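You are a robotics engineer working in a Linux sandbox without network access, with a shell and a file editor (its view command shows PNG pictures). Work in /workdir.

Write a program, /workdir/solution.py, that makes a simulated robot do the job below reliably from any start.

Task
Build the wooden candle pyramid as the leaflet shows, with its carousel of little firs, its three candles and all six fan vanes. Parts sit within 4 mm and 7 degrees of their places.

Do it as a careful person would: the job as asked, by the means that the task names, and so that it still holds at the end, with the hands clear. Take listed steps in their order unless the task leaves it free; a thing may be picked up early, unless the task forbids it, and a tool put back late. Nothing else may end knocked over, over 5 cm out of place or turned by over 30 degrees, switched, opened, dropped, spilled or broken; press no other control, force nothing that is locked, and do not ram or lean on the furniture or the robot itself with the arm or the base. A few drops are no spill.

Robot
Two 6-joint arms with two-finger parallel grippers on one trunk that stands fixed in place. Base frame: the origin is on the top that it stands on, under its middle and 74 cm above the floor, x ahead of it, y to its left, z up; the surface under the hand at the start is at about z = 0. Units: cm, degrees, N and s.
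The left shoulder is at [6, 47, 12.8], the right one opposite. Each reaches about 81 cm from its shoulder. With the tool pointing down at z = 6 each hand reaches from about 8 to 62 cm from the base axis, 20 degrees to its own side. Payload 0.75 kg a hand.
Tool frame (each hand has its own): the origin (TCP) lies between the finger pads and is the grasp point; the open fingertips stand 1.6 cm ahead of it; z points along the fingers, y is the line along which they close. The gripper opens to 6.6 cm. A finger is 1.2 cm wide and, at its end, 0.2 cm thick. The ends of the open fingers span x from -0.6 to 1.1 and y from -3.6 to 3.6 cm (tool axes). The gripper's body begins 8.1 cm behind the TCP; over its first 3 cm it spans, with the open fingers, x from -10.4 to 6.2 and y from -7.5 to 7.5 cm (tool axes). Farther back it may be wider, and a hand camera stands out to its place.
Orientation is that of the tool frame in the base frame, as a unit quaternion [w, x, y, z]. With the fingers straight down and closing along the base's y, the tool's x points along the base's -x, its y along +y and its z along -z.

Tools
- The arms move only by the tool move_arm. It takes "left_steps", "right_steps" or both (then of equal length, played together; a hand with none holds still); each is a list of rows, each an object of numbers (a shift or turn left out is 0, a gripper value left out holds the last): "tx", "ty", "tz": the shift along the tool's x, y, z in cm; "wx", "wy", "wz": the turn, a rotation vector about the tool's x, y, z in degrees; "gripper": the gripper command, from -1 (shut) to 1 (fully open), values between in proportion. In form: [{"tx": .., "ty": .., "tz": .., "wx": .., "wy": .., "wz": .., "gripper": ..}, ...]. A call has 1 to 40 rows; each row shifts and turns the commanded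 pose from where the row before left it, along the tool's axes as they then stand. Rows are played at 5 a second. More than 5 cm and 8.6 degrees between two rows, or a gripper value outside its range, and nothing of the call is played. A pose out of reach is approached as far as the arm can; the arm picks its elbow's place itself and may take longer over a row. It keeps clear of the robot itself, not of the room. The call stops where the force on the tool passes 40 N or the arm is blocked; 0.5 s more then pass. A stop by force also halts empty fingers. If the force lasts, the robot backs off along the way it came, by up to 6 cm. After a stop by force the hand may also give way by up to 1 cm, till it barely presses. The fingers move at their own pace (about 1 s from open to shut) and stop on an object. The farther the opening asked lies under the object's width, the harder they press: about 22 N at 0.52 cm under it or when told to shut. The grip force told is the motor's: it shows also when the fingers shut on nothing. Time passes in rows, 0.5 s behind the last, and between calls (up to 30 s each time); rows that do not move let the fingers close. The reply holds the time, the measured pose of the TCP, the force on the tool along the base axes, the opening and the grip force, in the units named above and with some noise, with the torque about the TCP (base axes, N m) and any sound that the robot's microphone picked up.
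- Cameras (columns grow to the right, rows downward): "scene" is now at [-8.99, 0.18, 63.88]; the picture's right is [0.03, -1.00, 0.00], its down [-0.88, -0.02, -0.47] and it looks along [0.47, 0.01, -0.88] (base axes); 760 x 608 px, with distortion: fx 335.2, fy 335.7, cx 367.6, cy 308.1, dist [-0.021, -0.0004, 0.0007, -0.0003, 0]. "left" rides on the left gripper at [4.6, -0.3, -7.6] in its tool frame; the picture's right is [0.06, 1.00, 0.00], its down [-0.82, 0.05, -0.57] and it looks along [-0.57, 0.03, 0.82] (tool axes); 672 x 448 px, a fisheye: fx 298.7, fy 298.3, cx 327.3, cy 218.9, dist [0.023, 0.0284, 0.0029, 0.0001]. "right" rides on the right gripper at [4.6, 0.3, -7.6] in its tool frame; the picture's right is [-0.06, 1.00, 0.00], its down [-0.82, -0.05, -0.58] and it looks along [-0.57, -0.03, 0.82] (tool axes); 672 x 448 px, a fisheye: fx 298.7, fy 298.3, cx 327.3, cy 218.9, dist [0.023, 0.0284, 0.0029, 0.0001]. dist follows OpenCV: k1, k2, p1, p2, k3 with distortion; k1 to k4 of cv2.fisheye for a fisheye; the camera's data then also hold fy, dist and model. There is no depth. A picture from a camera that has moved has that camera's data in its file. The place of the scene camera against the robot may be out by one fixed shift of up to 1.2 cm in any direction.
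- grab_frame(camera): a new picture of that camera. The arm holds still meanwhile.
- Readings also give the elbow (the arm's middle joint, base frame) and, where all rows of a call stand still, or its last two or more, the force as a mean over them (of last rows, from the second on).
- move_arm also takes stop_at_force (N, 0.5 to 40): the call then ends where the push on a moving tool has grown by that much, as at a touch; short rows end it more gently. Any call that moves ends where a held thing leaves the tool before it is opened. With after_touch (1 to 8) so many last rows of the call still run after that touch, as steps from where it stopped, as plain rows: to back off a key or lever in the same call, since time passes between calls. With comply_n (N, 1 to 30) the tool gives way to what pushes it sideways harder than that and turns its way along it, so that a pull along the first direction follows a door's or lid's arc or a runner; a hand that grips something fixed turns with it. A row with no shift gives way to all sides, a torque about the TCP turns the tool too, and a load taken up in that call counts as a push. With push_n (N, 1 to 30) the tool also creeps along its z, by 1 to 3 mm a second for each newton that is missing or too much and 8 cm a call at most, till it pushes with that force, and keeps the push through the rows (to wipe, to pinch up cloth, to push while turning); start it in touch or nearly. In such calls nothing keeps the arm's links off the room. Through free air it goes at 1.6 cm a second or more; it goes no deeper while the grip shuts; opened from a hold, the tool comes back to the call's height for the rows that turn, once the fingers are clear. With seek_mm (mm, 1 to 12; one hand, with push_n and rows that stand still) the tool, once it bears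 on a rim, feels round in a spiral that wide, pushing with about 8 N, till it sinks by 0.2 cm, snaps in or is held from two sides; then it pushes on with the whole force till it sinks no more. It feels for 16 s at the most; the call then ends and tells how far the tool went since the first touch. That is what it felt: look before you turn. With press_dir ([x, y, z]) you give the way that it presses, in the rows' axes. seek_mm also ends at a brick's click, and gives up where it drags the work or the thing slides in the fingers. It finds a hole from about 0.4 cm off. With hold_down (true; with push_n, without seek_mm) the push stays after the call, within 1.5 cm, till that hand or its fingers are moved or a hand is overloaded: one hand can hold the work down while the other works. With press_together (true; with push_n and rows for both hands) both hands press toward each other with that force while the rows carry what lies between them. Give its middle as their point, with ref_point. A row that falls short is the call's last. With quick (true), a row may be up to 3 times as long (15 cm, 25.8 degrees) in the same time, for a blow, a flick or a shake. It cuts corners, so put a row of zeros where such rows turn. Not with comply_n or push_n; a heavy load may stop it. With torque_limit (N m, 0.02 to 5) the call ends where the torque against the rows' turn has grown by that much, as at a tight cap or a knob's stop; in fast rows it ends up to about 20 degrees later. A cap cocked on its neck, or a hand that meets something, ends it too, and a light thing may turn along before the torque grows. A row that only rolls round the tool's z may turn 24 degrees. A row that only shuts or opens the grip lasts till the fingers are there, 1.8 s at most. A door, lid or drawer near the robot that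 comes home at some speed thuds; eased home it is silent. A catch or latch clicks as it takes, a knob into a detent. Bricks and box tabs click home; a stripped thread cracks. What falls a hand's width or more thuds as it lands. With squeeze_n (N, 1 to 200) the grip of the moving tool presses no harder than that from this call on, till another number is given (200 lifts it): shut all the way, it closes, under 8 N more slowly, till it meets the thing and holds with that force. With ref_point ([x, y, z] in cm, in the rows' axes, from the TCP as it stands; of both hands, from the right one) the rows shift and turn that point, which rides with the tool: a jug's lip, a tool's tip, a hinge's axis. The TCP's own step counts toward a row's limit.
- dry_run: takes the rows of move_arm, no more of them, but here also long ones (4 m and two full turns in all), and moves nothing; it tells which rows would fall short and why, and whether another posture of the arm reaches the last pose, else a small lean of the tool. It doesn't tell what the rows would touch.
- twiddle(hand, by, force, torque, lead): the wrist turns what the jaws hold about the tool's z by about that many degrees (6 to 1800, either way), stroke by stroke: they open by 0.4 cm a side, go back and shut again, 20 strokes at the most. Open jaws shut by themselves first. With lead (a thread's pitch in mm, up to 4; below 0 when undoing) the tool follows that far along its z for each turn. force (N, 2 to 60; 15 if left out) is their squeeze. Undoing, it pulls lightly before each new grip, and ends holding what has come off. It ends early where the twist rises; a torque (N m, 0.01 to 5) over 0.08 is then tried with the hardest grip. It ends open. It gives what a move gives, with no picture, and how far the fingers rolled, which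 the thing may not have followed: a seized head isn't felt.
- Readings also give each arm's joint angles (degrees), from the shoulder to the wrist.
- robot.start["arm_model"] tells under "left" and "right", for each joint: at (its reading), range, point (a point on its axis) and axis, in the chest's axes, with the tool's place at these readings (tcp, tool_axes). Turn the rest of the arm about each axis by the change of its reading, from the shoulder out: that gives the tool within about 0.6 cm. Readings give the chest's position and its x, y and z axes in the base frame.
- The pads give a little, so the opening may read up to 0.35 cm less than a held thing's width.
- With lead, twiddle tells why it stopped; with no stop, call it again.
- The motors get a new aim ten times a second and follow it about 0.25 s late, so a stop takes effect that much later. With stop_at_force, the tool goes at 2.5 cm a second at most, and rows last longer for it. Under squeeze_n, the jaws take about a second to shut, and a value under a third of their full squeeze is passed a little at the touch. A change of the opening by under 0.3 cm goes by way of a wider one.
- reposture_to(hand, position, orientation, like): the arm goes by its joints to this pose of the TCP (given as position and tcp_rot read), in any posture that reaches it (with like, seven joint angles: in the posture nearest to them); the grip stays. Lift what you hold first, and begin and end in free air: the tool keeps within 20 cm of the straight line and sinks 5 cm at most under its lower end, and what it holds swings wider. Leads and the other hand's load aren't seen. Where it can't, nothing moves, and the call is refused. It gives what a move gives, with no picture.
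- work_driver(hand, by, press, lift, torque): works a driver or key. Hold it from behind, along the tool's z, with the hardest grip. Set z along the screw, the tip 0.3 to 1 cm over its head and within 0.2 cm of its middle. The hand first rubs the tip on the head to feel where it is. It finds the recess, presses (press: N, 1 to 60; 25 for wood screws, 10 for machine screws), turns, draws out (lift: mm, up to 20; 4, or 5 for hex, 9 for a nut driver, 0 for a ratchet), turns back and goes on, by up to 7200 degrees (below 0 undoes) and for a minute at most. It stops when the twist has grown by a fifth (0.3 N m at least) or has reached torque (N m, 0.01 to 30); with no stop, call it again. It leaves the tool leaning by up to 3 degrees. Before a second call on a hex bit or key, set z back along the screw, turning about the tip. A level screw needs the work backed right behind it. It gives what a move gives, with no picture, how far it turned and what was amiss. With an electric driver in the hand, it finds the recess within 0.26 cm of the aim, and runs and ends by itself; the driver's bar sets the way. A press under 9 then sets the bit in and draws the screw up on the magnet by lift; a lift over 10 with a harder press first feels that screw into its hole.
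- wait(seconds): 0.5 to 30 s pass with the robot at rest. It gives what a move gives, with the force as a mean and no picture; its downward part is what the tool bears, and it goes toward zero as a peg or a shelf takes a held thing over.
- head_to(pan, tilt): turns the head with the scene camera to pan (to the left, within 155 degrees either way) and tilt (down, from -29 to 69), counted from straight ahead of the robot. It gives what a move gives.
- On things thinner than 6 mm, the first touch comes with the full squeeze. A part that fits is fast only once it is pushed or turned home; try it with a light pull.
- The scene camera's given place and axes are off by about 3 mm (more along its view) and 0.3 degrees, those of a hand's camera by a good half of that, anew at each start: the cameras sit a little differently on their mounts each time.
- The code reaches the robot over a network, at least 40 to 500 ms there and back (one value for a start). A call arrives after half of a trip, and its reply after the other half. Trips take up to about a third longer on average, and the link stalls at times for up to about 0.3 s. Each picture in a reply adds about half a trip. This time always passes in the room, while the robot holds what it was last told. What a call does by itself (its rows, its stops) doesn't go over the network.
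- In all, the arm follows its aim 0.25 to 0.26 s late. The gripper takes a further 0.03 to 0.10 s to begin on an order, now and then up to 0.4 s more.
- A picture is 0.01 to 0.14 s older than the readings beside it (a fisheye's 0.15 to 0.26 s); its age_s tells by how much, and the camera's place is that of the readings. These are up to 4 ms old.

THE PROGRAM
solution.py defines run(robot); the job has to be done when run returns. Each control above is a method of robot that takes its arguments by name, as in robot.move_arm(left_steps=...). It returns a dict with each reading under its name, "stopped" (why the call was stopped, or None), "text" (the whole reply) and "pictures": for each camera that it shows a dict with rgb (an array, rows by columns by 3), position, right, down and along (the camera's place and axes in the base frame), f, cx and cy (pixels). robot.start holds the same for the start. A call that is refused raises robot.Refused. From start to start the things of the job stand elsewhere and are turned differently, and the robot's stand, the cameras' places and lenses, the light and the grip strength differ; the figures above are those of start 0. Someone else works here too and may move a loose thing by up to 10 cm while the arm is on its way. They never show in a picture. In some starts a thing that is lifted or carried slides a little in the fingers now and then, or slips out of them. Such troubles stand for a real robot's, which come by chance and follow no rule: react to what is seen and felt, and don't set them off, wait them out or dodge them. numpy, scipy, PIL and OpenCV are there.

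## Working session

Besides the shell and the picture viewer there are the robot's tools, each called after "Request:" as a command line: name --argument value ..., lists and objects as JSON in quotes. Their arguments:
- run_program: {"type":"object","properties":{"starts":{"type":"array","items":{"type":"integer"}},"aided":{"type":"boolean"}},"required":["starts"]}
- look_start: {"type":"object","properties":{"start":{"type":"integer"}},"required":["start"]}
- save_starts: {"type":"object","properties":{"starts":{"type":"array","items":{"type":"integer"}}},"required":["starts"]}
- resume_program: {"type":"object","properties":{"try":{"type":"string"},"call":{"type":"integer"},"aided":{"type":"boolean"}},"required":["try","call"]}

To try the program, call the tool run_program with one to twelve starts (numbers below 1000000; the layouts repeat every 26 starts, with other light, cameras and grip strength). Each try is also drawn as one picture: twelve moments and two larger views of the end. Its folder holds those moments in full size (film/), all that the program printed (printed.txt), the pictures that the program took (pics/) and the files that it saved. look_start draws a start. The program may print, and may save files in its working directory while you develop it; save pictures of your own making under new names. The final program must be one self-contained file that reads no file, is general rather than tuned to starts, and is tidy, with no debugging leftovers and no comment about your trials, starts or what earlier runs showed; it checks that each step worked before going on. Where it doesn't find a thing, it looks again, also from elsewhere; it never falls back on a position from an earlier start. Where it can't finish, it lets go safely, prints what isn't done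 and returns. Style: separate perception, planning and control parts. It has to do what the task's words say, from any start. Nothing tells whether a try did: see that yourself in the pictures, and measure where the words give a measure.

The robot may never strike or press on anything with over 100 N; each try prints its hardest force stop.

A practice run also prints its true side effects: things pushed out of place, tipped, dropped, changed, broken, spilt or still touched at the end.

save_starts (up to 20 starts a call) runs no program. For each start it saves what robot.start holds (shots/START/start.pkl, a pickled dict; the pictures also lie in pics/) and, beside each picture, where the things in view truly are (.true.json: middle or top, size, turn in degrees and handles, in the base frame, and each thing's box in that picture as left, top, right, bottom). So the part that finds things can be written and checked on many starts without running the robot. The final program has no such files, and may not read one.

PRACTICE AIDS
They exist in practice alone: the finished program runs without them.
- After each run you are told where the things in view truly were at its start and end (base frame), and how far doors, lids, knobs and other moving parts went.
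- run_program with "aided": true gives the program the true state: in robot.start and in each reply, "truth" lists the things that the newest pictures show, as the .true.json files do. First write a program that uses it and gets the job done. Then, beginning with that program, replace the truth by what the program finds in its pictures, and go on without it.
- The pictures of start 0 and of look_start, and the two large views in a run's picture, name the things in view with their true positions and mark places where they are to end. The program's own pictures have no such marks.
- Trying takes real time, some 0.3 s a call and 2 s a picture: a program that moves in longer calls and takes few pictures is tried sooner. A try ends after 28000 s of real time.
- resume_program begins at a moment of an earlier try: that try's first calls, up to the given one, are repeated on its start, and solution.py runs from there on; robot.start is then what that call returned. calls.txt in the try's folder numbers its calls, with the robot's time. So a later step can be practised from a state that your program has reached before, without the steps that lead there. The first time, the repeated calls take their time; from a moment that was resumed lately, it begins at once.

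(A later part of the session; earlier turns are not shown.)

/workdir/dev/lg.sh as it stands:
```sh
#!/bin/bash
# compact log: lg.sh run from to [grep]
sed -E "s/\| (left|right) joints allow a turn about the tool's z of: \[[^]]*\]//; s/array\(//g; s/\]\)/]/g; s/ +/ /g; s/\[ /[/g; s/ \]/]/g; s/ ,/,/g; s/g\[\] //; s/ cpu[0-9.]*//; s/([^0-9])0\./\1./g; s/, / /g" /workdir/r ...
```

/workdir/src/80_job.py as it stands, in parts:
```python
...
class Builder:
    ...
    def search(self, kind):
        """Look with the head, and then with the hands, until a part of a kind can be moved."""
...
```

View /tmp/a.png

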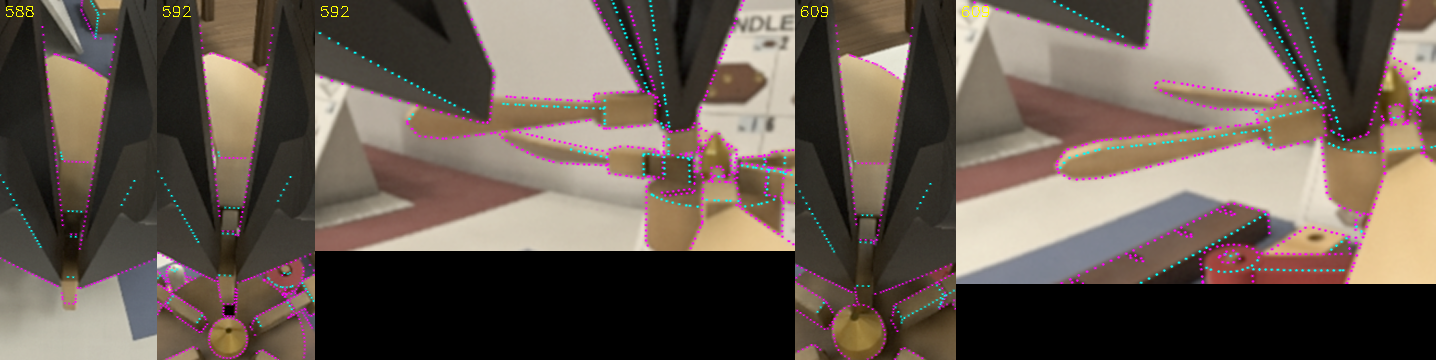

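```bash
cd /workdir/dev; ./lg.sh 010_start12 510 535 'measure|rel|stirred|hold|mv l' | sed -E 's/trims.*//' | cut -c1-130 | head -34; echo; ./lg.sh 010_start14 560 600 'SETB' | cut -c1-50; ./lg.sh 010_start12 0 999 'FITTED|base@' | grep -oE "^\[[0-9]+|base@\[[^]]*\]" | grep -B1 base | tr '\n' ' ' | sed 's/base@//g; s/--//g' | awk '{for(i=1;i<=NF;i+=16) printf "%s %s %s ", $i,$(i+1),$(i+2)}'; echo;  ./lg.sh 010_start12 0 999 'hub@' | grep -oE "^\[[0-9]+|hub@\[[^]]*\]" | grep -B1 hub | tr '\n' ' ' | sed 's/hub@//g; s/--//g' | awk '{for(i=1;i<=NF;i+=12) printf "%s %s %s ", $i,$(i+1),$(i+2)}'
```

```text
[510 1117s] measure ['vane@[9.7 29.22 1.31] tilt6.8 yaw65 .69'] 
[510 1117s] hold w.35 moved in hand [.18 -. .13 -.5 -4.11 -.09]
[511 1124s] mv l n24 F[-5.8 8.1 -4.1] w.35 gf29.2 at [39.45 3.77 22.53]
[514 1127s] measure ['vane@[39.03 4.09 19.63] tilt1.4 yaw-30 .66' 'hub@[38.07 5.23 16.02] tilt3.7 yaw30 .66'] 
[514 1127s] hold w.35 moved in hand [-.36 -.02 .27 -.68 4.13 .85]
[514 1127s] rel 2 [-.12 -.48 1.09 -.99 4.88 .96]
[515 1135s] mv l n4 F[5.3 -8.4 2.4] w.35 gf28.9 at [39.68 4.27 21.84]
[517 1135s] measure ['vane@[39.47 4.52 18.87] tilt3.1 yaw-31 .61' 'hub@[38.09 5.25 16.05] tilt3.7 yaw29 .64'] 
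[517 1135s] hold w.35 moved in hand [. -.01 .01 -.28 .22 -.47]
[517 1135s] rel 2 [-.02 .09 .3 -.06 .52 -.24]
[518 1139s] mv l n4 F[7.0 -9.7 3.4] w.35 gf28.9 at [39.63 4.18 22.]
[518 1139s] rel 2 [.02 -.06 .45 -.15 -.12 .06]
[519 1141s] mv l n5 F[6.0 -8.2 2.6] w.35 gf28.9 at [39.73 4.25 20.71]
[519 1141s] rel 1 [-.01 .05 .5 -.1 -.23 -.11]
[520 1142s] mv l n2 F[3.4 -4.9 11.6] w.35 gf28.9 at [39.98 4.09 20.33]
[522 1142s] measure ['vane@[39.75 4.19 17.38] tilt4.9 yaw-31 .69' 'hub@[38.25 5.22 16.06] tilt.7 yaw-91 .51'] 
[522 1142s] hold w.35 moved in hand [-.04 -.07 .03 -.98 -.09 .42]
[522 1142s] rel 2 [-2.59 1.62 -1.1 4.33 -4.43 120.23]
[523 1151s] mv l n1 g[-1.0] F[2.3 -2.8 10.5] w.35 gf28.7 at [40.01 4.12 20.34]
[524 1152s] mv l n2 F[-5.0 7.5 -3.4] w.35 gf28.7 at [39.94 4.2 21.17]
[525 1156s] mv l n15 F[2.7 -1.6 2.1] w.35 gf29.1 at [24.86 43.34 27.83]
[528 1162s] measure ['vane@[36.82 5.79 16.94] tilt5.3 yaw-141 .80'] 
[528 1162s] measure ['vane@[36.82 5.88 16.94] tilt5.3 yaw-141 .80'] 
[529 1172s] mv l n25 F[.6 -1.0 3.4] w.35 gf29.0 at [8.09 -7.67 3.07]
[530 1172s] measure ['vane@[6.49 -7.24 .61] tilt29.7 yaw-70 .68'] 
[530 1172s] hold w.35 moved in hand [.01 .09 .01 2.21 .48 -.59]
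[531 1174s] mv l n2 F[3.4 -6.0 2.0] w.35 gf28.9 at [7.59 -7.98 3.02]
[532 1176s] mv l n3 g[.05] F[1.0 -.2 -.8] w3.46 gf.0 at [7.7 -7.92 2.92]
[533 1177s] mv l n5 F[.3 .2 -2.7] w3.46 gf.1 at [9.42 -6.92 6.02]
[534 1177s] measure ['vane@[5.86 -7.7 .53] tilt32.5 yaw-69 .58'] 
[534 1177s] measure ['vane@[5.85 -7.76 .25] tilt32.3 yaw-69 .58'] 
[535 1185s] mv l n23 F[1.8 -.6 2.6] w3.46 gf.0 at [24.79 43.44 27.64]

[591 1314s] SETBACK the vane is far from where it 
[4 [37.78 5.01 [167 [38.09 5. [198 [38.1 4.93 [243 [38.13 5.02 [273 [38.1 5.01 [304 [38.18 4.99 [340 [38.16 4.98 
[4 [48.62 -11.46 [349 [49.06 -11.56 [354 [48.94 -11.56 [361 [38.17 5.03 [385 [38.03 5.1 [413 [38.18 5.2 [444 [38.29 5.3 [488 [38.12 5.16 [514 [38.07 5.23 [551 [38.05 7.08 
```

```bash
cd /workdir/dev; ./lg.sh 010_start12 535 552 'plan|deliv|mv|watch|confirm' | cut -c1-150; ./lg.sh 010_start14 580 591 'measure|rel' | sed -E 's/trims.*//' | cut -c1-130; python3 dbg.py 010_start12 522 14:591 size=560 pad=0 cols=2
```

```text
[535 1185s] mv l n23 F[1.8 -.6 2.6] w3.46 gf.0 at [24.79 43.44 27.64]
[536 1186s] mv r n4 F[-2.1 -2.5 -3.5] w6.59 gf.1 at [24.94 -36.13 27.98]
[540 1190s] plan vane@[5.85 -7.76 .25] tilt32.3 yaw-69 left w.45 cost 1.50 to [39.8 6.35 17.11] q [[-78. 52. 61. -34. 64. .] [-53. 40. 43. 8. 86. -32.
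[541 1197s] mv l n23 g[.05] F[-1.7 7.4 .8] w3.46 gf.0 at [10.46 -6.9 5.57]
[542 1197s] confirm True vane@[5.87 -7.66 .27] tilt33.1 yaw-70 moved .09
[542 1197s] plan vane@[5.87 -7.66 .27] tilt33.1 yaw-70 left w.45 cost 1.13 to [39.8 6.35 17.11] q [[-77. 52. 61. -34. 65. 1.] [-53. 40. 43. 8. 86. -32
[543 1199s] mv l n3 g[-.53] F[3.0 -8.5 -.5] w1.57 gf.0 at [9.36 -7.19 5.41]
[544 1201s] mv l n4 F[.5 -1.2 2.1] w1.57 gf.0 at [7.79 -7.74 3.04]
[545 1202s] mv l n1 g[-1.0] F[.8 .9 3.3] w.35 gf29.0 at [7.73 -7.71 2.96]
[546 1204s] mv l n3 F[.2 .3 -3.0] w.35 gf28.7 at [7.73 -7.61 4.18]
[547 1204s] delivery vane@[5.87 -7.56 1.75] tilt33.9 yaw-69 left w.47 cost 1.50 to [39.8 6.35 17.11] q [[-54. 40. 43. 8. 87. -32.]]
[548 1210s] mv l n22 F[-5.4 7.8 -5.0] w.35 gf28.9 at [39.6 6.1 23.15]
[549 1215s] mv r n17 g[1.0] F[-5.1 -5.2 -1.1] w6.59 gf.2 at [42.88 -5.97 24.55]
[549 1215s] watch 2 [42.88 -5.97 24.55]
[552 1222s] mv l n4 F[6.3 -8.6 3.4] w.35 gf29.2 at [39.53 6.25 22.09]
[583 1296s] measure ['vane@[44.94 30.6 3.98] tilt2.9 yaw90 .67'] 
[587 1303s] measure ['vane@[36.52 7.54 19.63] tilt2.2 yaw28 .54' 'hub@[34.66 6.59 16.02] tilt.9 yaw146 .73'] 
[587 1303s] rel 2 [.28 .05 1.22 .67 -2.57 1.27]
[591 1314s] measure ['vane@[36.28 7.41 19.02] tilt1.1 yaw26 .52' 'hub@[34.5 6.57 16.03] tilt.4 yaw-93 .73'] 
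[591 1314s] rel 2 [-2.77 -1.69 .57 .86 1.1 -120.63]
522 [0.69 0.51]
591 [0.52 0.73]
```

View /tmp/a.png

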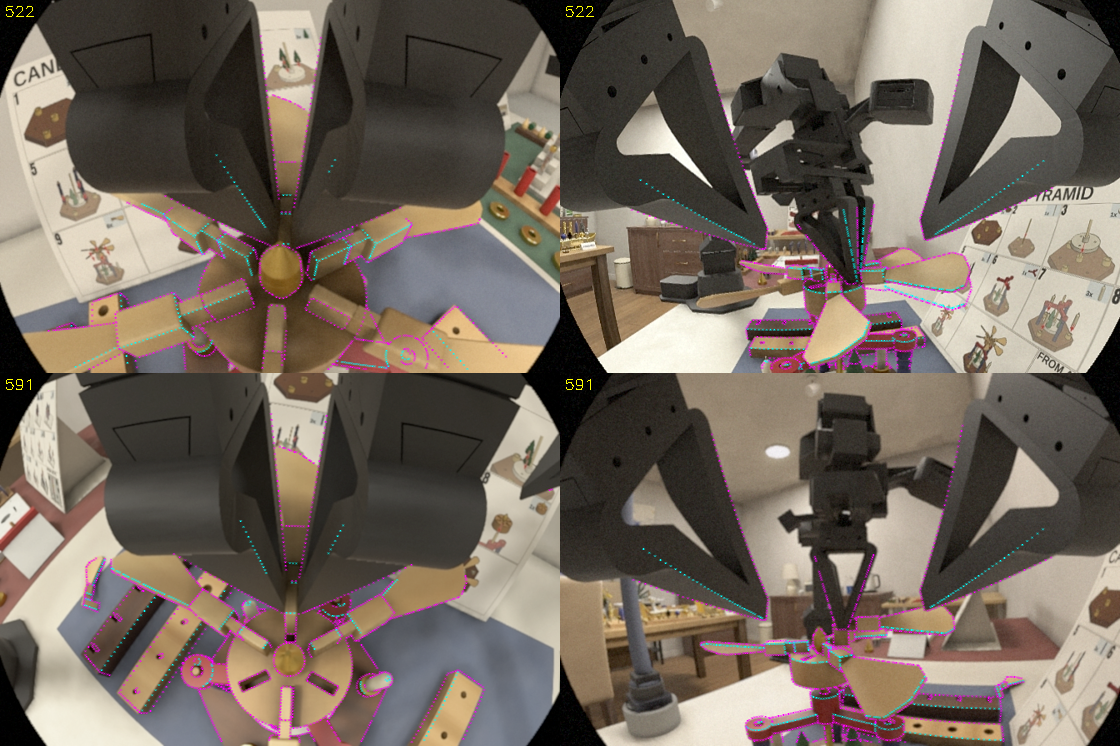

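```bash
cd /workdir/dev; f() { ./lg.sh 010_start$1 $2 $3 'measure|rel|stirred|hold|settled' | sed -E 's/trims.*//; s/ [0-9]+s\]/]/; s/moved in hand//; s/tilt/t/g' | uniq | cut -c1-110 | head -$4; echo; }; f 8 64 92 26; f 8 104 131 16; f 3 88 117 16
```

```text
[65] measure ['disc@[36.09 3.41 18.48] t1.4 yaw-61 .58' 'spindle@[35.81 3.77 .39] t.5 yaw32 .74'] 
[65] hold w1.89  [. -.02 -.04 -.41 -.04 -.14]
[65] rel 2 [.3 .13 .59 -.86 -1.72 .]
[68] settled [.17 . .25]
[68] rel 2 [-.08 -.15 .2 -.5 -.08 .]
[70] stirred [.1 -.27 .02]
[72] measure ['disc@[36.02 3.75 17.93] t1.5 yaw-61 .57' 'spindle@[35.82 3.76 .39] t1.4 yaw32 .67'] 
[72] hold w1.89  [. . -. -.02 -.04 -.11]
[72] rel 2 [-.27 -.04 .03 2.05 -.63 .]
[75] settled [-.02 -.03 .]
[75] rel 2 [-.01 .03 .45 -.06 .07 .]
[77] stirred [-.02 -.12 .]
[79] measure ['disc@[36.28 3.59 17.9] t1.3 yaw-61 .59' 'spindle@[35.81 3.8 .39] t.7 yaw32 .71'] 
[79] hold w1.89  [-. -. . -.01 .03 -.05]
[79] rel 2 [.19 .34 .02 .16 .6 .]
[83] settled [.03 .09 -.04]
[83] rel 2 [.06 -.07 .5 .24 -.25 .]
[85] stirred [.01 -.21 -.98]
[85] rel 1 [.17 -.08 13.49 -.39 -.17 .]
[88] measure ['disc@[35.82 3.85 3.42] t1.0 yaw-61 .70' 'spindle@[35.78 3.7 .37] t2.2 yaw34 .84'] 
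[88] hold w1.89  [.01 -.08 .02 -1.5 -.26 -.79]
[88] rel 1 [-.07 -.01 .05 1.32 1.33 .]
[92] measure ['disc@[35.9 3.83 3.42] t.3 yaw-61 .82'] 

[107] measure ['fir@[32.45 3.98 5.86] t.3 yaw99 .62' 'disc@[36. 3.77 3.41] t.3 yaw-62 .81'] 
[107] hold w2.34  [.04 .02 . .07 -.17 -.]
[107] rel 2 [.16 .32 1.27 .32 -.47 .]
[108] settled [.13 .08 -.01]
[110] measure ['fir@[32.66 3.81 5.03] t.3 yaw99 .62' 'disc@[36.03 3.73 3.41] t.3 yaw-62 .79'] 
[110] hold w2.34  [.02 .01 . .11 -.31 -.]
[110] rel 2 [-.01 .15 .44 .35 -.4 .]
[111] settled [-.01 .03 .17]
[111] rel 2 [-.03 -. .28 .06 -.27 .]
[113] stirred [.01 -.19 -.04]
[115] measure ['fir@[32.98 3.46 4.41] t1.9 yaw98 .54' 'disc@[36. 3.64 3.52] t4.8 yaw-60 .76'] 
[115] hold w2.31  [.11 .03 .04 .4 -3.39 -.]
[115] rel 2 [-.23 -.24 -.05 4.64 -1.9 .]
[117] settled [-.1 .03 -.15]
[119] measure ['fir@[32.78 3.61 5.05] t5.2 yaw98 .57' 'disc@[35.97 3.67 3.41] t.3 yaw-62 .79'] 
[119] hold w2.31  [-.03 -.02 -. -.24 .6 -.]

[90] measure ['fir@[33.1 5.8 6.29] t.8 yaw-117 .66' 'disc@[35.98 5.78 3.43] t.4 yaw-55 .84'] 
[90] hold w2.30  [.04 -.01 . .06 -.05 -.]
[90] rel 2 [-.4 .15 1.67 .67 .45 .]
[91] settled [-.12 .12 .]
[93] measure ['fir@[32.9 5.37 5.06] t.5 yaw-117 .66' 'disc@[35.95 5.8 3.42] t.4 yaw-55 .85'] 
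[93] hold w2.30  [.01 -.01 . -.04 -.04 -.]
[93] rel 2 [.06 .19 .44 -.15 -.12 .]
[96] settled [.02 -.13 -.12]
[96] rel 2 [-.1 -.08 .57 .04 .17 .]
[98] stirred [-.11 .03 -.09]
[100] measure ['fir@[32.6 6.03 4.4] t.5 yaw-117 .65' 'disc@[35.89 5.78 3.52] t5.0 yaw-59 .83'] 
[100] hold w2.30  [.01 -.01 . -.03 -.11 -.]
[100] rel 2 [-.28 -.13 -.03 -5.2 -.66 .]
[102] settled [-.06 -.12 -.17]
[104] measure ['fir@[32.66 5.87 5.09] t5.6 yaw-117 .68' 'disc@[35.87 5.78 3.43] t.2 yaw-59 .83'] 
[104] hold w2.30  [-.01 .01 . .16 .2 -.]
```

```bash
cd /workdir/dev; cat > t32.py <<'E'
import re,glob,numpy as np,sys
np.set_printoptions(precision=2,suppress=True,linewidth=170)
for f in sorted(glob.glob('/workdir/runs/%s*/log.txt'%sys.argv[1])):
    S={'l':[],'r':[]}; Q={'l':[],'r':[]}; F={'l':[],'r':[]}
    for l in open(f):
        m=re.search(r' mv (.) n(\d+).*F\[([^\]]*)\]',l)
        if m: s=m[1]; n=int(m[2]); F[s].append(np.linalg.norm(eval(m[3])))
        m=re.search(r'miss \[(.*)\] dq \[(.*)\]',l)
        if m: dq=np.array(m[2].split(),float)
        if m and n>10: Q[s].append(dq)
        m=re.search(r'settled \[(.*)\]',l)
        if m: S[s].append(np.r_[np.array(m[1].split(),float),dq])
    for s in S:
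        a=np.array(S[s]).reshape(-1,9); print(f.split('/')[3][9:],s,len(a),'F%.1f'%np.median(F[s]),'rms',np.sqrt((a**2).mean(0)),'travel',np.median(np.abs(Q[s]),0))
E
python3 t32.py 010; ./lg.sh 010_start8 65 85 'miss' | cut -c1-100
```

```text
0 l 16 F4.2 rms [0.04 0.05 0.11 0.07 0.16 0.31 0.18 0.32 0.31] travel [0.24 0.57 0.39 0.62 0.23 0.37]
0 r 15 F5.0 rms [0.05 0.04 0.1  0.09 0.16 0.23 0.27 0.28 0.31] travel [0.33 0.66 0.54 0.73 0.45 0.49]
11 l 18 F3.6 rms [0.07 0.04 0.11 0.1  0.16 0.22 0.29 0.25 0.32] travel [0.39 0.39 0.43 0.91 0.27 0.38]
11 r 12 F3.6 rms [0.1  0.06 0.1  0.11 0.24 0.38 0.34 0.29 0.35] travel [0.16 0.51 0.36 0.43 0.19 0.32]
12 l 22 F4.6 rms [0.07 0.05 0.09 0.09 0.18 0.32 0.19 0.26 0.22] travel [0.26 0.54 0.4  0.84 0.28 0.42]
12 r 11 F4.8 rms [0.03 0.03 0.08 0.07 0.17 0.32 0.25 0.32 0.23] travel [0.17 0.66 0.37 0.55 0.22 0.43]
14 l 21 F4.0 rms [0.06 0.06 0.13 0.13 0.18 0.38 0.18 0.36 0.21] travel [0.27 0.46 0.38 0.52 0.35 0.37]
14 r 12 F4.2 rms [0.08 0.05 0.11 0.11 0.2  0.36 0.36 0.35 0.36] travel [0.3  0.85 0.6  0.73 0.35 0.59]
3 l 1 F3.1 rms [0.07 0.07 0.06 0.16 0.1  0.04 0.23 0.01 0.03] travel [0.42 0.81 0.49 0.7  0.28 0.43]
3 r 8 F3.5 rms [0.06 0.11 0.1  0.11 0.08 0.25 0.36 0.23 0.33] travel [0.28 0.43 0.31 0.66 0.3  0.35]
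7 l 20 F3.4 rms [0.05 0.07 0.09 0.1  0.23 0.25 0.2  0.23 0.2 ] travel [0.29 0.5  0.27 0.77 0.2  0.44]
7 r 12 F4.1 rms [0.05 0.05 0.1  0.08 0.18 0.3  0.24 0.36 0.29] travel [0.26 0.61 0.52 0.58 0.39 0.5 ]
8 l 6 F4.3 rms [0.08 0.05 0.13 0.14 0.18 0.12 0.77 0.14 0.84] travel [0.32 0.48 0.42 0.8  0.23 0.51]
8 r 7 F3.6 rms [0.08 0.07 0.12 0.1  0.13 0.23 0.29 0.26 0.22] travel [0.22 0.58 0.33 0.61 0.49 0.37]
9 l 12 F4.0 rms [0.08 0.07 0.08 0.11 0.21 0.4  0.22 0.33 0.18] travel [0.24 0.46 0.4  0.83 0.24 0.39]
9 r 11 F3.6 rms [0.05 0.07 0.08 0.1  0.23 0.37 0.24 0.33 0.3 ] travel [0.18 0.54 0.4  0.53 0.23 0.38]
[66 185s] miss [-.04 .11 .06] dq [.08 .01 .01 -.28 -.21 -.12]
[67 187s] miss [-.04 .12 .02] dq [.01 .16 -.43 .49 .11 -.17]
[68 188s] miss [.15 -.02 .24] dq [-.15 -.23 .17 -.45 -.41 .18]
[69 190s] miss [-.04 -.3 -.85] dq [-.13 .2 .69 .73 .19 .27]
[70 194s] miss [-.15 -.04 -.92] dq [.07 .58 .29 .6 .19 .1]
[73 198s] miss [.16 .07 -.03] dq [-.03 .47 -.63 -.11 .46 .05]
[74 200s] miss [-.26 -.09 -.01] dq [.22 -.24 .19 .4 .39 -.25]
[75 202s] miss [-.02 -.02 .] dq [. -.13 .24 -.13 -.18 .02]
[76 204s] miss [-.1 -.16 -.93] dq [-.08 .26 .85 .48 -.27 .08]
[77 208s] miss [-.07 -.03 -.9] dq [-.02 .58 .28 .56 .07 .18]
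[80 212s] miss [.05 .02 .07] dq [-.11 -.14 .13 .01 -.4 -.04]
[81 214s] miss [-.03 -.09 .] dq [.06 -.07 .11 -.1 .25 .05]
[82 216s] miss [-.05 -.08 -.17] dq [.02 -.02 .26 .05 .05 -.]
[83 217s] miss [.05 .08 -.04] dq [-.11 .15 -.31 .49 -.09 -.32]
[84 219s] miss [-.01 -.05 -.87] dq [-.08 .62 .13 .7 .14 -.05]
[85 223s] miss [-.03 .16 .08] dq [.1 .1 -.11 -.41 -.18 .43]
```

```bash
cd /workdir; wc -l src/*; cat src/40_world.py
```

```text
    12 src/00_head.py
   125 src/10_geometry.py
    76 src/12_kinematics.py
    46 src/15_paint.py
   152 src/20_shape.py
   236 src/25_parts.py
   240 src/30_view.py
   263 src/35_search.py
   299 src/40_world.py
   491 src/50_plan.py
   153 src/60_arm.py
   227 src/70_steps.py
   126 src/80_job.py
  2446 total
# ======================================================================================
# Perception 5: the world as the cameras have shown it
# ======================================================================================

TRIM_SPREAD = (0.15, 0.15, 0.15, 0.3, 0.3, 0.3)     # what calibration leaves of a hand's error
SEEN = 0.3                                          # the least support of a thing that is there
GOOD = 0.52                                         # the support of a thing that is well fitted
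EVERYTHING = (MAT, BASE, *RACKS, YOKE, HUB, FIR, VANE, PILLAR, SPINDLE, DISC, CANDLE)


def camera_pose(picture):
    axes = np.column_stack([picture['right'], picture['down'], picture['along']])
    return pose(picture['position'], Rotation.from_matrix(axes).as_matrix())


def lineage(thing):
    """A thing and the things that bear it."""
    return [thing] + lineage(thing.host) if isinstance(thing, Thing) else []


def turns(thing):
    return bool(thing.socket and thing.socket.turns)


def is_held(thing):
    return bool(thing.host) and not isinstance(thing.host, Thing)


def support(sights):
    """From 0 to 1: how well the pictures bear out these sights (view, thing); SEEN if hidden."""
    outlines = [o for o in (Outline(*sight) for sight in sights) if len(o) > 5]
    return SEEN + sum((o.support() - SEEN) * len(o) for o in outlines) / max(sum(map(len, outlines)), 25)


def appraise(sights):
    """How much edge these sights explain beyond chance, and those that are poorly borne out."""
    marks = [(len(o), o.support()) for o in (Outline(*sight) for sight in sights)]
    return (sum(count * (mark - SEEN) for count, mark in marks if count > 5),
            [sight for sight, (count, mark) in zip(sights, marks) if count > 20 and mark < GOOD])


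def snapshot(links):
    return {link: (link.pose, link.mean) for link in links}


def restore(state):
    for link in state:
        link.pose, link.mean = state[link]


def exposure(view, thing):
    """The share of a thing that a view should show."""
    return view.unhidden(thing.sample, ignored=[thing]).mean()


class World:
    """All known things, and how far the pyramid has got."""

    def __init__(self):
        self.things = [Thing(TRUNK, np.eye(4))]

    def of(self, *kinds):
        return [thing for thing in self.things if thing.kind in kinds]

    def on(self, *hosts):
        return [thing for thing in self.things if thing.host in hosts]

    def built(self, *kinds):
        return [thing for thing in self.of(*kinds) if lineage(thing)[-1].kind is BASE]

    def spare(self, *kinds):
        return [thing for thing in self.of(*kinds) if thing not in self.built(*kinds)]

    def empty_sockets(self, kind):
        return [(host, socket) for host in self.things for socket in host.kind.sockets
                if socket.kind is kind and not any(thing.socket is socket for thing in self.things)]

    def vacancies(self, kind):
        """The pyramid's empty sockets for a kind, as (host, socket)."""
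        return [(host, socket) for host, socket in self.empty_sockets(kind)
                if lineage(host)[-1].kind is BASE]

    def to_do(self):
        """The kinds that the pyramid still lacks, in the leaflet's order."""
        return [kind for kind, count in LEAFLET.items() if len(self.built(kind)) < count]

    def missing(self, kind):
        return LEAFLET.get(kind, 1) - len(self.of(kind))

    def forget(self, thing):
        self.things = [other for other in self.things if thing not in lineage(other)]


class Measurement:
    """Fits things, all that bears them, and the cameras, to views of one moment."""

    def __init__(self, world, views, things):
        self.world, self.views, self.things = world, views, things
        self.family = list(dict.fromkeys(member for thing in things for member in lineage(thing)))
        self.riders = [thing for thing in world.on(*filter(turns, self.family))]
        self.frame = [thing for thing in self.family if thing not in self.riders]
        self.trims = [view.trim for view in views]
        self.links = [thing.link for thing in self.frame] + self.trims
        self.all_links = self.links + [thing.link for thing in self.riders]
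        self.sights = list(product(views, self.frame + self.riders))

    def aim(self, view, reach):
        """Lay a view on the things that stand still."""
        still = dict.fromkeys(self.world.of(BASE, MAT, *RACKS) + [
            thing for thing in self.frame if thing.host and not is_held(thing)])
        capture(list(product([view], still)), [view.trim], reach)
        fit(list(product([view], still)), [view.trim], (5, 3))

    def refine(self):
        fit(list(product(self.views, self.frame)), self.links, (6, 3))
        if self.riders:
            fit(self.sights, self.links, (8, 4))
        fit(self.sights, self.all_links, (3, 2))

    def spins(self, rotor):
        """The turns of the disc or the hub at which its holes and its parts seem to be."""
        riders = {thing.socket: thing for thing in self.world.on(rotor)}
        angles = np.arange(-180, 180, 2.0) * (1 if riders else rotor.kind.symmetry / 360)
        places, scores = np.array([rotor.pose @ turn(angle * Z) for angle in angles]), 0
        for view in self.views:
            search = Search(view)
            for socket in rotor.kind.sockets:
                mark, paint = ((socket.kind.shape.middle, socket.kind.paint)
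                               if socket in riders else ((socket.travel + 0.1) * Z, HOLE))
                points = (places @ socket.pose @ pose(mark))[:, :3, 3]
                column, row = np.clip(view.project(points).round().astype(int), 0, view.size - 1).T
                scores += (search.match(paint)[row, column] - 0.5) * view.unhidden(points, rotor, riders.values())
        scores = gaussian_filter1d(scores, 1.5, mode='wrap') - np.abs(angles) / 150
        peaks = np.nonzero(scores == maximum_filter1d(scores, 9, mode='wrap'))[0]
        return angles[peaks[np.argsort(-scores[peaks])[:6]]]

    def doubts(self, view, thing):
        """Tries out, one at each turn, the reasons why a view may not bear a thing out."""
        thing = thing.host if thing in self.riders else thing
        link, own = thing.link, [(view, member) for member in [thing] + self.riders * turns(thing)]
        if turns(thing):
            for spin in (-6, 6, *self.spins(thing)):
                link.pose, link.mean = link.pose @ turn(spin * Z), link.mean @ turn(spin * Z)
                yield
        elif thing in self.things:
            for swivel in (0, -7, 7, -15, 15, -26, 26) if is_held(thing) else (0,):
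                link.pose, link.mean = pivot(PADS[:3, 3], swivel * Y) @ (link.pose, link.mean)
                yield capture(own, [link], 22)
        yield capture(own, [view.trim], 16)

    def run(self, reach):
        for view in self.views:
            self.aim(view, reach)
        for thing in self.things:
            if not thing.host and thing.kind is not BASE:
                capture([(self.views[0], thing)], [thing.link], reach)
        self.refine()
        (merit, poor), best, tried = appraise(self.sights), snapshot(self.all_links), set()
        while untried := [sight for sight in poor if self.subject(sight) not in tried]:
            sight, start = untried[0], best
            tried.add(self.subject(sight))
            for _ in self.doubts(*sight):
                self.refine()
                result = appraise(self.sights)
                if result[0] > merit + 5:
                    (merit, poor), best = result, snapshot(self.all_links)
                if self.subject(sight) not in map(self.subject, poor):
                    break
                restore(start)
            restore(best)
        self.adopt()

    def subject(self, sight):
        view, thing = sight
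        return thing.host if thing in self.riders else thing if turns(thing) else sight

    def adopt(self):
        """Expect each thing where it is now, in so far as it is free to move."""
        for thing in self.frame:
            link = thing.link
            if is_held(thing):
                slid = step_between(PADS, link.pose @ inverse(link.mean) @ PADS) * (1, 0, 1, 0, 1, 0)
                link.mean = nudged(PADS, slid) @ inverse(PADS) @ link.mean
            elif turns(thing):
                link.mean = nearest_twin(link.mean, link.pose, ROUND)
            elif not thing.host:
                link.mean = link.pose


class Eyes:
    """Takes pictures and keeps the world up to date with them."""

    def __init__(self, robot, arms, world):
        self.robot, self.arms, self.world = robot, arms, world
        self.head_error = Link(np.eye(4), (0.7, 0.7, 0.7, 0.3, 0.3, 0.3))

    def look(self, arm=None):
        """A new view from an arm's camera, or from the head's."""
        name = arm.side if arm else 'scene'
        reply = self.robot.grab_frame(camera=name)
        picture = reply['pictures'][name]
        self.arms[0].readings.update(reply)
        if arm:
            trim, before = Link(np.eye(4), TRIM_SPREAD), arm.trim
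            trim.pose, arm.trim = before.pose, trim
            view = View(picture, arm.chain + [arm.mount], trim)
        else:
            trim = Link(np.eye(4), 0.2 * np.array(TRIM_SPREAD))
            view = View(picture, [Link(camera_pose(picture)), self.head_error, trim], trim)
        for thing in self.world.things + self.arms:
            view.add(thing)
        return view

    def discover(self, view, kinds=EVERYTHING):
        """Search a view for those things of these kinds that the world still lacks."""
        search = Search(view)
        for kind in kinds:
            for place in self.world.empty_sockets(kind):
                if self.world.missing(kind) > 0 and search.accept(part := seated(*place), 0.95):
                    self.world.things.append(part)
            if self.world.missing(kind) > 0:
                self.world.things += (search.find_mat() if kind is MAT else
                                      search.find_racked(kind) if kind in RACKS else
                                      search.find(kind, self.world.missing(kind)))

    def landmarks(self):
        return self.world.of(BASE, YOKE, HUB, MAT, *RACKS)

    def register(self, arm, view, first):
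        """Fit an arm's joint offsets to a new view; to its first one, also the camera's mount."""
        offsets, sights = arm.kin.offsets, [(view, thing) for thing in self.landmarks()]
        if first:
            capture([(view, arm)], [arm.mount], 14)
            fit([(view, arm)], [arm.mount], (6, 4, 2))
        before, results = [link.pose for link in offsets], []
        for roll in (0, -4, 4, -8, 8) if first else (0,):
            for link, value in zip(offsets, before):
                link.pose = value
            offsets[5].pose = offsets[5].pose @ turn(roll * Z)
            capture(sights, offsets, 50 if first else 26)
            fit(sights, offsets, (10, 6, 3))
            results.append((support(sights), [link.pose for link in offsets]))
        score, values = max(results, key=lambda result: result[0])
        for link, value in zip(offsets, values if score > SEEN else before):
            link.pose = value
        return score > SEEN

    def calibrate(self, views):
        """Adjust the joints' offsets, the cameras and the landmarks to all these views at once."""
        links = [thing.link for thing in self.landmarks()] + [view.trim for view in views]
        sights = [(view, thing) for view in views for thing in self.landmarks()]
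        for arm in self.arms:
            links += arm.kin.offsets + [arm.kin.foot, arm.mount]
            sights += [(view, arm) for view in views if arm.mount in view.chain][:2]
        fit(sights, links + [self.head_error], (4, 3, 2))
        for arm in self.arms:
            arm.kin.adopt_offsets()
        for thing in self.landmarks():
            thing.link.mean = thing.link.pose

    def measure(self, views, things, reach=12):
        """Refine the poses of things in views of one moment; gives their supports."""
        Measurement(self.world, views, things).run(reach)
        return [support([(view, thing) for view in views]) for thing in things]

    def confirm(self, view, thing):
        """Find a thing again in a view, in whatever way and place it now lies there."""
        before = snapshot([other.link for other in self.world.things])
        self.measure([view], [thing], 14 if view.fisheye else 5)
        del view.things[thing]
        search = Search(view)
        score = search.judge(thing, search.evidence(thing.kind))
        if not thing.socket and score < 1.35:
            for other in search.find(thing.kind):
                del view.things[other]
                if search.scores[other] > score:
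                    score = search.scores[other]
                    thing.put(nearest_twin(other.pose, thing.pose, thing.kind.symmetry), other.spread)
        view.add(thing)
        seen = self.measure([view], [thing], 4)[0]
        if score > 0.6 or seen > (SEEN if thing.socket else GOOD):
            return True
        restore(before)
        return False

    def review(self, view, doubtful=()):
        """Follow moved things, find new and doubtful ones afresh, and give those that seem gone."""
        for thing in doubtful:
            if exposure(view, thing) > 0.7:
                self.world.forget(thing)
                del view.things[thing]
        sights = [(view, thing) for thing in self.landmarks()]
        capture(sights, [view.trim], 8)
        fit(sights, [view.trim])
        gone = [thing for thing in self.world.of(BASE, *RACKS, *LEAFLET)
                if not is_held(thing) and exposure(view, thing) > 0.7
                and support([(view, thing)]) < SEEN and not self.confirm(view, thing)]
        self.discover(view)
        return gone
```

```bash
cd /workdir; cat src/70_steps.py; cat src/80_job.py
```

```text
# ======================================================================================
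# Control 2: the steps that move one part
# ======================================================================================

PARKS = {'left': (25, 43, 28), 'right': (25, -36, 28)}
GAP = 0.45              # how far before its socket a part is lined up
PRESS = 0.9             # how far beyond a touch the soft arm is aimed to press lightly
ENTERED = 0.4           # how far a part has to be in for its socket to guide it
PEG = 1.3               # the length of a pillar's peg


def sideways(step):
    return np.hypot(step[0], step[1])


class Hands:
    """Moves parts with one hand while the other one's camera watches."""

    def __init__(self, arms, world, eyes, planner):
        self.arms, self.world, self.eyes, self.planner = arms, world, eyes, planner

    def other(self, arm):
        return self.arms[arm is self.arms[0]]

    def can_go(self, arm, hand, width=None):
        """Travel to a hand pose, if there is a free way."""
        loads = [apply(part.link.pose, part.kind.cloud) for part in self.world.on(arm)]
        route = self.planner.space(arm).route(arm.kin.solve(hand), max(arm.width, width or 0), *loads)
        if route and not (near(hand, arm.pose, 0.3, 1) and abs((width or arm.width) - arm.width) < 0.5):
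            arm.travel(route, width)
        return bool(route)

    def go(self, arm, hand, width=None):
        """Travel to a hand pose, with the other arm parked first if it bars the way."""
        other = self.other(arm)
        if not (self.can_go(arm, hand, width) or
                self.can_go(other, self.parking(other)) and self.can_go(arm, hand, width)):
            self.planner.failed.append(hand)
            raise Setback(f'the {arm.side} arm has no free way')

    def parking(self, arm):
        place = np.array(PARKS[arm.side], float)
        return pose(place, rot(heading(place - arm.kin.shoulder) * Z) @ rot(180 * Y))

    def park(self, *arms):
        for arm in arms:
            self.go(arm, self.parking(arm))

    def make_way(self, move):
        """Park the idle arm if it stands in the way of a move."""
        helper = self.other(move.arm)
        if min(self.planner.space_beside(helper, move).clearance(helper.joints, helper.width)) < 2.5:
            self.park(helper)

    def watch(self, move):
        """Let the idle hand watch a move's end if it can; gives the arms that will see it."""
        helper = self.other(move.arm)
        if any(self.can_go(helper, hand, OPEN)
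               for hand in islice(self.planner.watch_poses(helper, move), 4)):
            return [move.arm, helper]
        self.make_way(move)
        return [move.arm]

    def peek(self, arm, spots, distances, subject=None):
        """A view of some points from a hand that goes there for it; None if it cannot."""
        hands = islice(self.planner.lookouts(arm, spots, distances, subject), 3)
        if not self.world.on(arm) and any(self.can_go(arm, hand, OPEN) for hand in hands):
            return self.eyes.look(arm)
        return None

    def examine(self, thing):
        """Look at a thing from near, with either hand in turn, and forget it if it is not there."""
        for arm in self.arms:
            self.park(self.other(arm))
            view = self.peek(arm, thing.sample, (20, 28), thing)
            if view and self.eyes.confirm(view, thing):
                return
        self.world.forget(thing)
        raise Setback(f'a {thing.kind.name} is not in its place')

    def approach(self, move):
        """Stand off from a part, planning the move anew each time that it is seen from near."""
        part = move.part
        for _ in range(4):
            arm = move.arm
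            self.make_way(move)
            self.go(arm, backed(move.hands[0]), viewing_width(move.width))
            if not self.eyes.confirm(self.eyes.look(arm), part):
                self.world.forget(part)
                raise Setback(f'the {part.kind.name} is not where it was')
            move = self.planner.next_move(part.kind, [part])
            if not move:
                break
            if move.arm is arm and near(backed(move.hands[0]), arm.pose, 1.5, 13):
                return move
        raise Setback(f'the {part.kind.name} cannot be taken as it lies')

    def pick(self, move):
        move = self.approach(move)
        arm, part, hand = move.arm, move.part, move.hands[0]
        arm.reach(backed(hand, STANDOFF - 1), approach_width(move.width), 0.3)
        arm.reach(hand)
        arm.shut()
        if abs(arm.width + PAD_GIVE - move.width) > 0.2 + 0.08 * move.width:
            self.planner.failed.append(hand)
            self.leave(arm, approach_width(max(move.width, arm.width)))
            raise Setback(f'the fingers missed the {part.kind.name}')
        part.put(arm.pose @ inverse(hand) @ move.start.where, IN_HAND, arm, about=arm.pose @ PADS)
        part.meant_for = move.goal.socket
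        arm.follow(arm.line(shifted(arm.pose, move.start.rise * Z), 0.6))
        self.check_hold(part, [arm])

    def check_hold(self, part, watchers, marks=()):
        """See how a part sits in the fingers, and where it is against some other things."""
        views = [self.eyes.look(arm) for arm in watchers]
        supports = self.eyes.measure(views, [part, *marks])
        if part.host.width < EMPTY:
            raise Setback(f'the {part.kind.name} has left the fingers')
        for thing, seen in zip([part, *marks[:1]], supports):
            if seen < 0.6 * SEEN:
                raise Setback(f'the {thing.kind.name} is not seen where it should be')

    def leave(self, arm, width):
        arm.let_go(width)
        arm.follow(arm.line(backed(arm.pose)))

    def deliver(self, part, shelve=False):
        """Set a held part into its socket, or else lay it down to be taken in a better way."""
        move = self.planner.delivery(part, shelve)
        if not move:
            raise Setback(f'the {part.kind.name} cannot be set down as it is held')
        self.make_way(move)
        self.go(move.arm, shifted(move.hands[0], move.goal.rise * Z))
        if move.goal.socket:
            self.fit_in(move, self.watch(move))
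        else:
            self.lay_down(move)

    def lay_down(self, move):
        arm, part = move.arm, move.part
        self.check_hold(part, [arm])
        down = shifted(arm.pose, (0.1 - part.cloud[:, 2].min()) * Z)
        arm.follow(arm.line(down, 0.5), free=False)
        part.put(part.pose, PROPPED)
        self.leave(arm, viewing_width(move.width))
        if not self.eyes.confirm(self.eyes.look(arm), part):
            self.world.forget(part)

    def fit_in(self, move, watchers):
        arm, part, goal = move.arm, move.part, move.goal
        self.bring_home(move, watchers)
        part.put(self.stations(move)[-1] @ goal.socket.droop, goal.socket.spread, goal.host, goal.socket)
        self.leave(arm, parting_width(move.width))
        if self.eyes.measure([self.eyes.look(watcher) for watcher in watchers], [part])[0] <= SEEN:
            self.examine(part)

    def stations(self, move):
        """The poses in which a part meets what it goes into or onto, and then its pose at home."""
        part, socket = move.part, move.goal.socket
        home = nearest_twin(move.goal.host.pose @ socket.pose, part.pose,
                            ROUND if socket.turns else part.kind.symmetry)
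        if part.kind is YOKE:
            tip = apply(self.world.built(SPINDLE)[0].pose, 2 * SPINDLE.shape.middle)
            return [pose(tip, home[:3, :3]), home @ pose(PEG * Z), home]
        return [home @ pose(socket.travel * Z), home]

    def ahead(self, move):
        """The stations that the part has yet to pass, the last one being its home."""
        *gates, home = self.stations(move)
        steps = [step_between(gate, move.part.pose) for gate in gates]
        return [gate for gate, step in zip(gates, steps)
                if step[2] > -ENTERED or sideways(step) > 0.6] + [home]

    def bring_home(self, move, watchers):
        """Look, line up and push by turns, until the part is seen to be home."""
        arm, part = move.arm, move.part
        marks = [move.goal.host] + (self.world.built(SPINDLE, PILLAR) if part.kind is YOKE else [])
        for _ in range(10):
            self.check_hold(part, watchers, marks)
            station, *further = self.ahead(move)
            miss = step_between(station, part.pose)
            if not further and miss[2] < 0.2:
                return
            if not further or self.line_up(part, station):
                self.push(move)
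        self.planner.failed.append(arm.pose)
        raise Setback(f'the {part.kind.name} does not go in')

    def line_up(self, part, gate):
        """Bring a part just before a gate; tells whether it is there without another look."""
        arm, ready = part.host, gate @ pose(GAP * Z)
        hand, miss = ready @ inverse(part.link.pose), step_between(ready, part.pose)
        if sideways(miss) > 2 or not near(ready, part.pose, 9, 14) or arm.kin.slack(arm.kin.solve(hand)) < -4:
            raise Setback(f'the {part.kind.name} is far from where it was meant to be')
        if miss[2] < -0.3:
            arm.follow(arm.line(shifted(arm.pose, (0.4 - miss[2]) * Z)))
        elif sideways(miss) < 0.06 and near(ready, part.pose, 0.3, 1.5):
            return True
        close = near(ready, part.pose, 0.8, 3)
        miss = arm.settle(hand, part.link.pose[:3, 3], 0.07 if close else 0.2)
        return close and sideways(miss) < 0.2

    def push(self, move):
        """Press a part on through its next station, stirring it round if it does not yield."""
        arm, part = move.arm, move.part
        station, *further = self.ahead(move)
        grasp = inverse(part.link.pose)
        pressed = station @ pose(-(PRESS if further else 0.5 * PRESS) * Z) @ grasp
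        through = -ENTERED - 0.05 if further else 0.15
        arm.follow(arm.line(pressed, 0.3 if further else 0.8), free=False)
        if step_between(station, part.pose)[2] > through:
            arm.stir(shifted(pressed, (arm.pose[2, 3] - PRESS - pressed[2, 3]) * Z))
        if len(further) == 1 and step_between(station, part.pose)[2] < through:
            self.push(move)

    def disengage(self):
        """After a setback: see whether a hand still has its part, and draw that clear."""
        for part in self.world.on(*self.arms):
            arm = part.host
            arm.shut()
            if arm.width < EMPTY:
                self.world.forget(part)
                continue
            homes = [(host.pose @ socket.pose, socket) for host, socket in self.world.vacancies(part.kind)]
            rise = max([home[2, 3] + socket.travel + HOVER - part.pose[2, 3] for home, socket in homes
                        if sideways(step_between(home, part.pose)) < 2], default=0)
            arm.follow(arm.line(shifted(arm.pose, max(rise, 1) * Z), 0.8))
# ======================================================================================
# Control 3: the job
# ======================================================================================

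HEAD_VIEWS = ((12, 58), (45, 55), (-30, 55))        # pan and tilt
SEARCH_SPOTS = {'left': ((45, 38), (48, 15), (25, 25), (20, 5)),
                'right': ((45, -25), (52, -3), (25, -20), (20, 0))}
PATIENCE = 10           # tries without progress after which the job is given up


class Builder:
    def __init__(self, robot):
        self.robot, readings = robot, dict(robot.start)
        self.arms = [Arm(robot, side, readings) for side in PARKS]
        self.world = World()
        self.eyes = Eyes(robot, self.arms, self.world)
        self.planner = Planner(self.arms, self.world)
        self.hands = Hands(self.arms, self.world, self.eyes, self.planner)

    def head_views(self):
        for pan, tilt in HEAD_VIEWS:
            self.robot.head_to(pan=pan, tilt=tilt)
            yield self.eyes.look()

    def views(self):
        """Views of the table, the quickest first."""
        yield next(self.head_views())
        self.hands.park(*self.arms)
        yield from self.head_views()
        for arm in self.arms:
            for spot in SEARCH_SPOTS[arm.side]:
                if view := self.hands.peek(arm, np.array([[*spot, 0.5]]), (34, 40)):
                    yield view
            self.hands.park(arm)

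    def prepare(self):
        """Take the arms out of the picture, survey the table and calibrate the arms on it."""
        for arm in self.arms:
            raised = shifted(arm.pose, max(PARKS[arm.side][2] - arm.pose[2, 3], 0) * Z)
            arm.travel([arm.kin.limited(arm.kin.solve(hand))
                        for hand in (raised, self.hands.parking(arm))])
        for survey in self.head_views():
            self.eyes.discover(survey)
            if self.world.of(BASE):
                break
        else:
            raise Setback('the base is not found')
        views = [survey]
        for arm in self.arms:
            before = len(views)
            for joints in self.planner.calibration_poses(arm, 5):
                if self.hands.can_go(arm, arm.kin.forward(joints)):
                    view = self.eyes.look(arm)
                    if self.eyes.register(arm, view, len(views) == before):
                        views.append(view)
                        self.eyes.calibrate(views)
            self.hands.park(arm)
            if len(views) < before + 2:
                raise Setback(f'the {arm.side} hand does not see the base')
        for thing in self.world.of(*LEAFLET):
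            if not thing.host and thing not in self.eyes.landmarks():
                self.world.forget(thing)    # the calibrated head will place it better

    def inspect(self):
        """With the hands clear, see whether every part of the pyramid is still in its place."""
        self.hands.park(*self.arms)
        for thing in self.eyes.review(next(self.head_views())):
            if thing in self.world.built(*LEAFLET):
                self.hands.examine(thing)

    def search(self, kind):
        """Look with the head, and then with the hands, until a part of a kind can be moved."""
        doubtful = []
        for view in self.views():
            self.eyes.review(view, doubtful)
            if move := self.world.spare(kind) and self.planner.next_move(kind):
                return move
            doubtful = self.world.spare(kind)
        raise Setback(f'no {kind.name} is found that can be taken')

    def advance(self, setbacks):
        """Take the next step of the leaflet, or what leads up to it."""
        kind, held = self.world.to_do()[0], self.world.on(*self.arms)
        if held:
            return self.hands.deliver(held[0], shelve=held[0].kind is not kind or setbacks % 3 == 0)
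        move = self.search(kind)
        self.hands.pick(move)
        self.hands.deliver(move.part)

    def build(self):
        """Go through the leaflet for as long as there is progress."""
        tries = setbacks = most = 0
        while tries < PATIENCE:
            tries += 1
            try:
                if setbacks or not self.world.to_do():
                    self.hands.disengage()
                    self.inspect()
                if not self.world.to_do():
                    return
                self.advance(setbacks)
            except Setback as setback:
                print('Setback:', setback)
                setbacks += 1
            if len(self.world.built(*LEAFLET)) > most:
                tries, setbacks, most = 0, 0, len(self.world.built(*LEAFLET))

    def stand_down(self):
        """Lay down whatever is held, and take the hands clear."""
        self.hands.disengage()
        for part in self.world.on(*self.arms):
            self.hands.deliver(part, shelve=True)
        self.hands.park(*self.arms)


def run(robot):
    builder = Builder(robot)
    try:
        builder.prepare()
        builder.build()
        builder.stand_down()
    except Setback as setback:
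        print('Stopped:', setback)
    lacking = [f'{LEAFLET[kind] - len(builder.world.built(kind))} x {kind.name}'
               for kind in builder.world.to_do()]
    print('Not fitted: ' + ', '.join(lacking) if lacking else 'The pyramid is built.')
```

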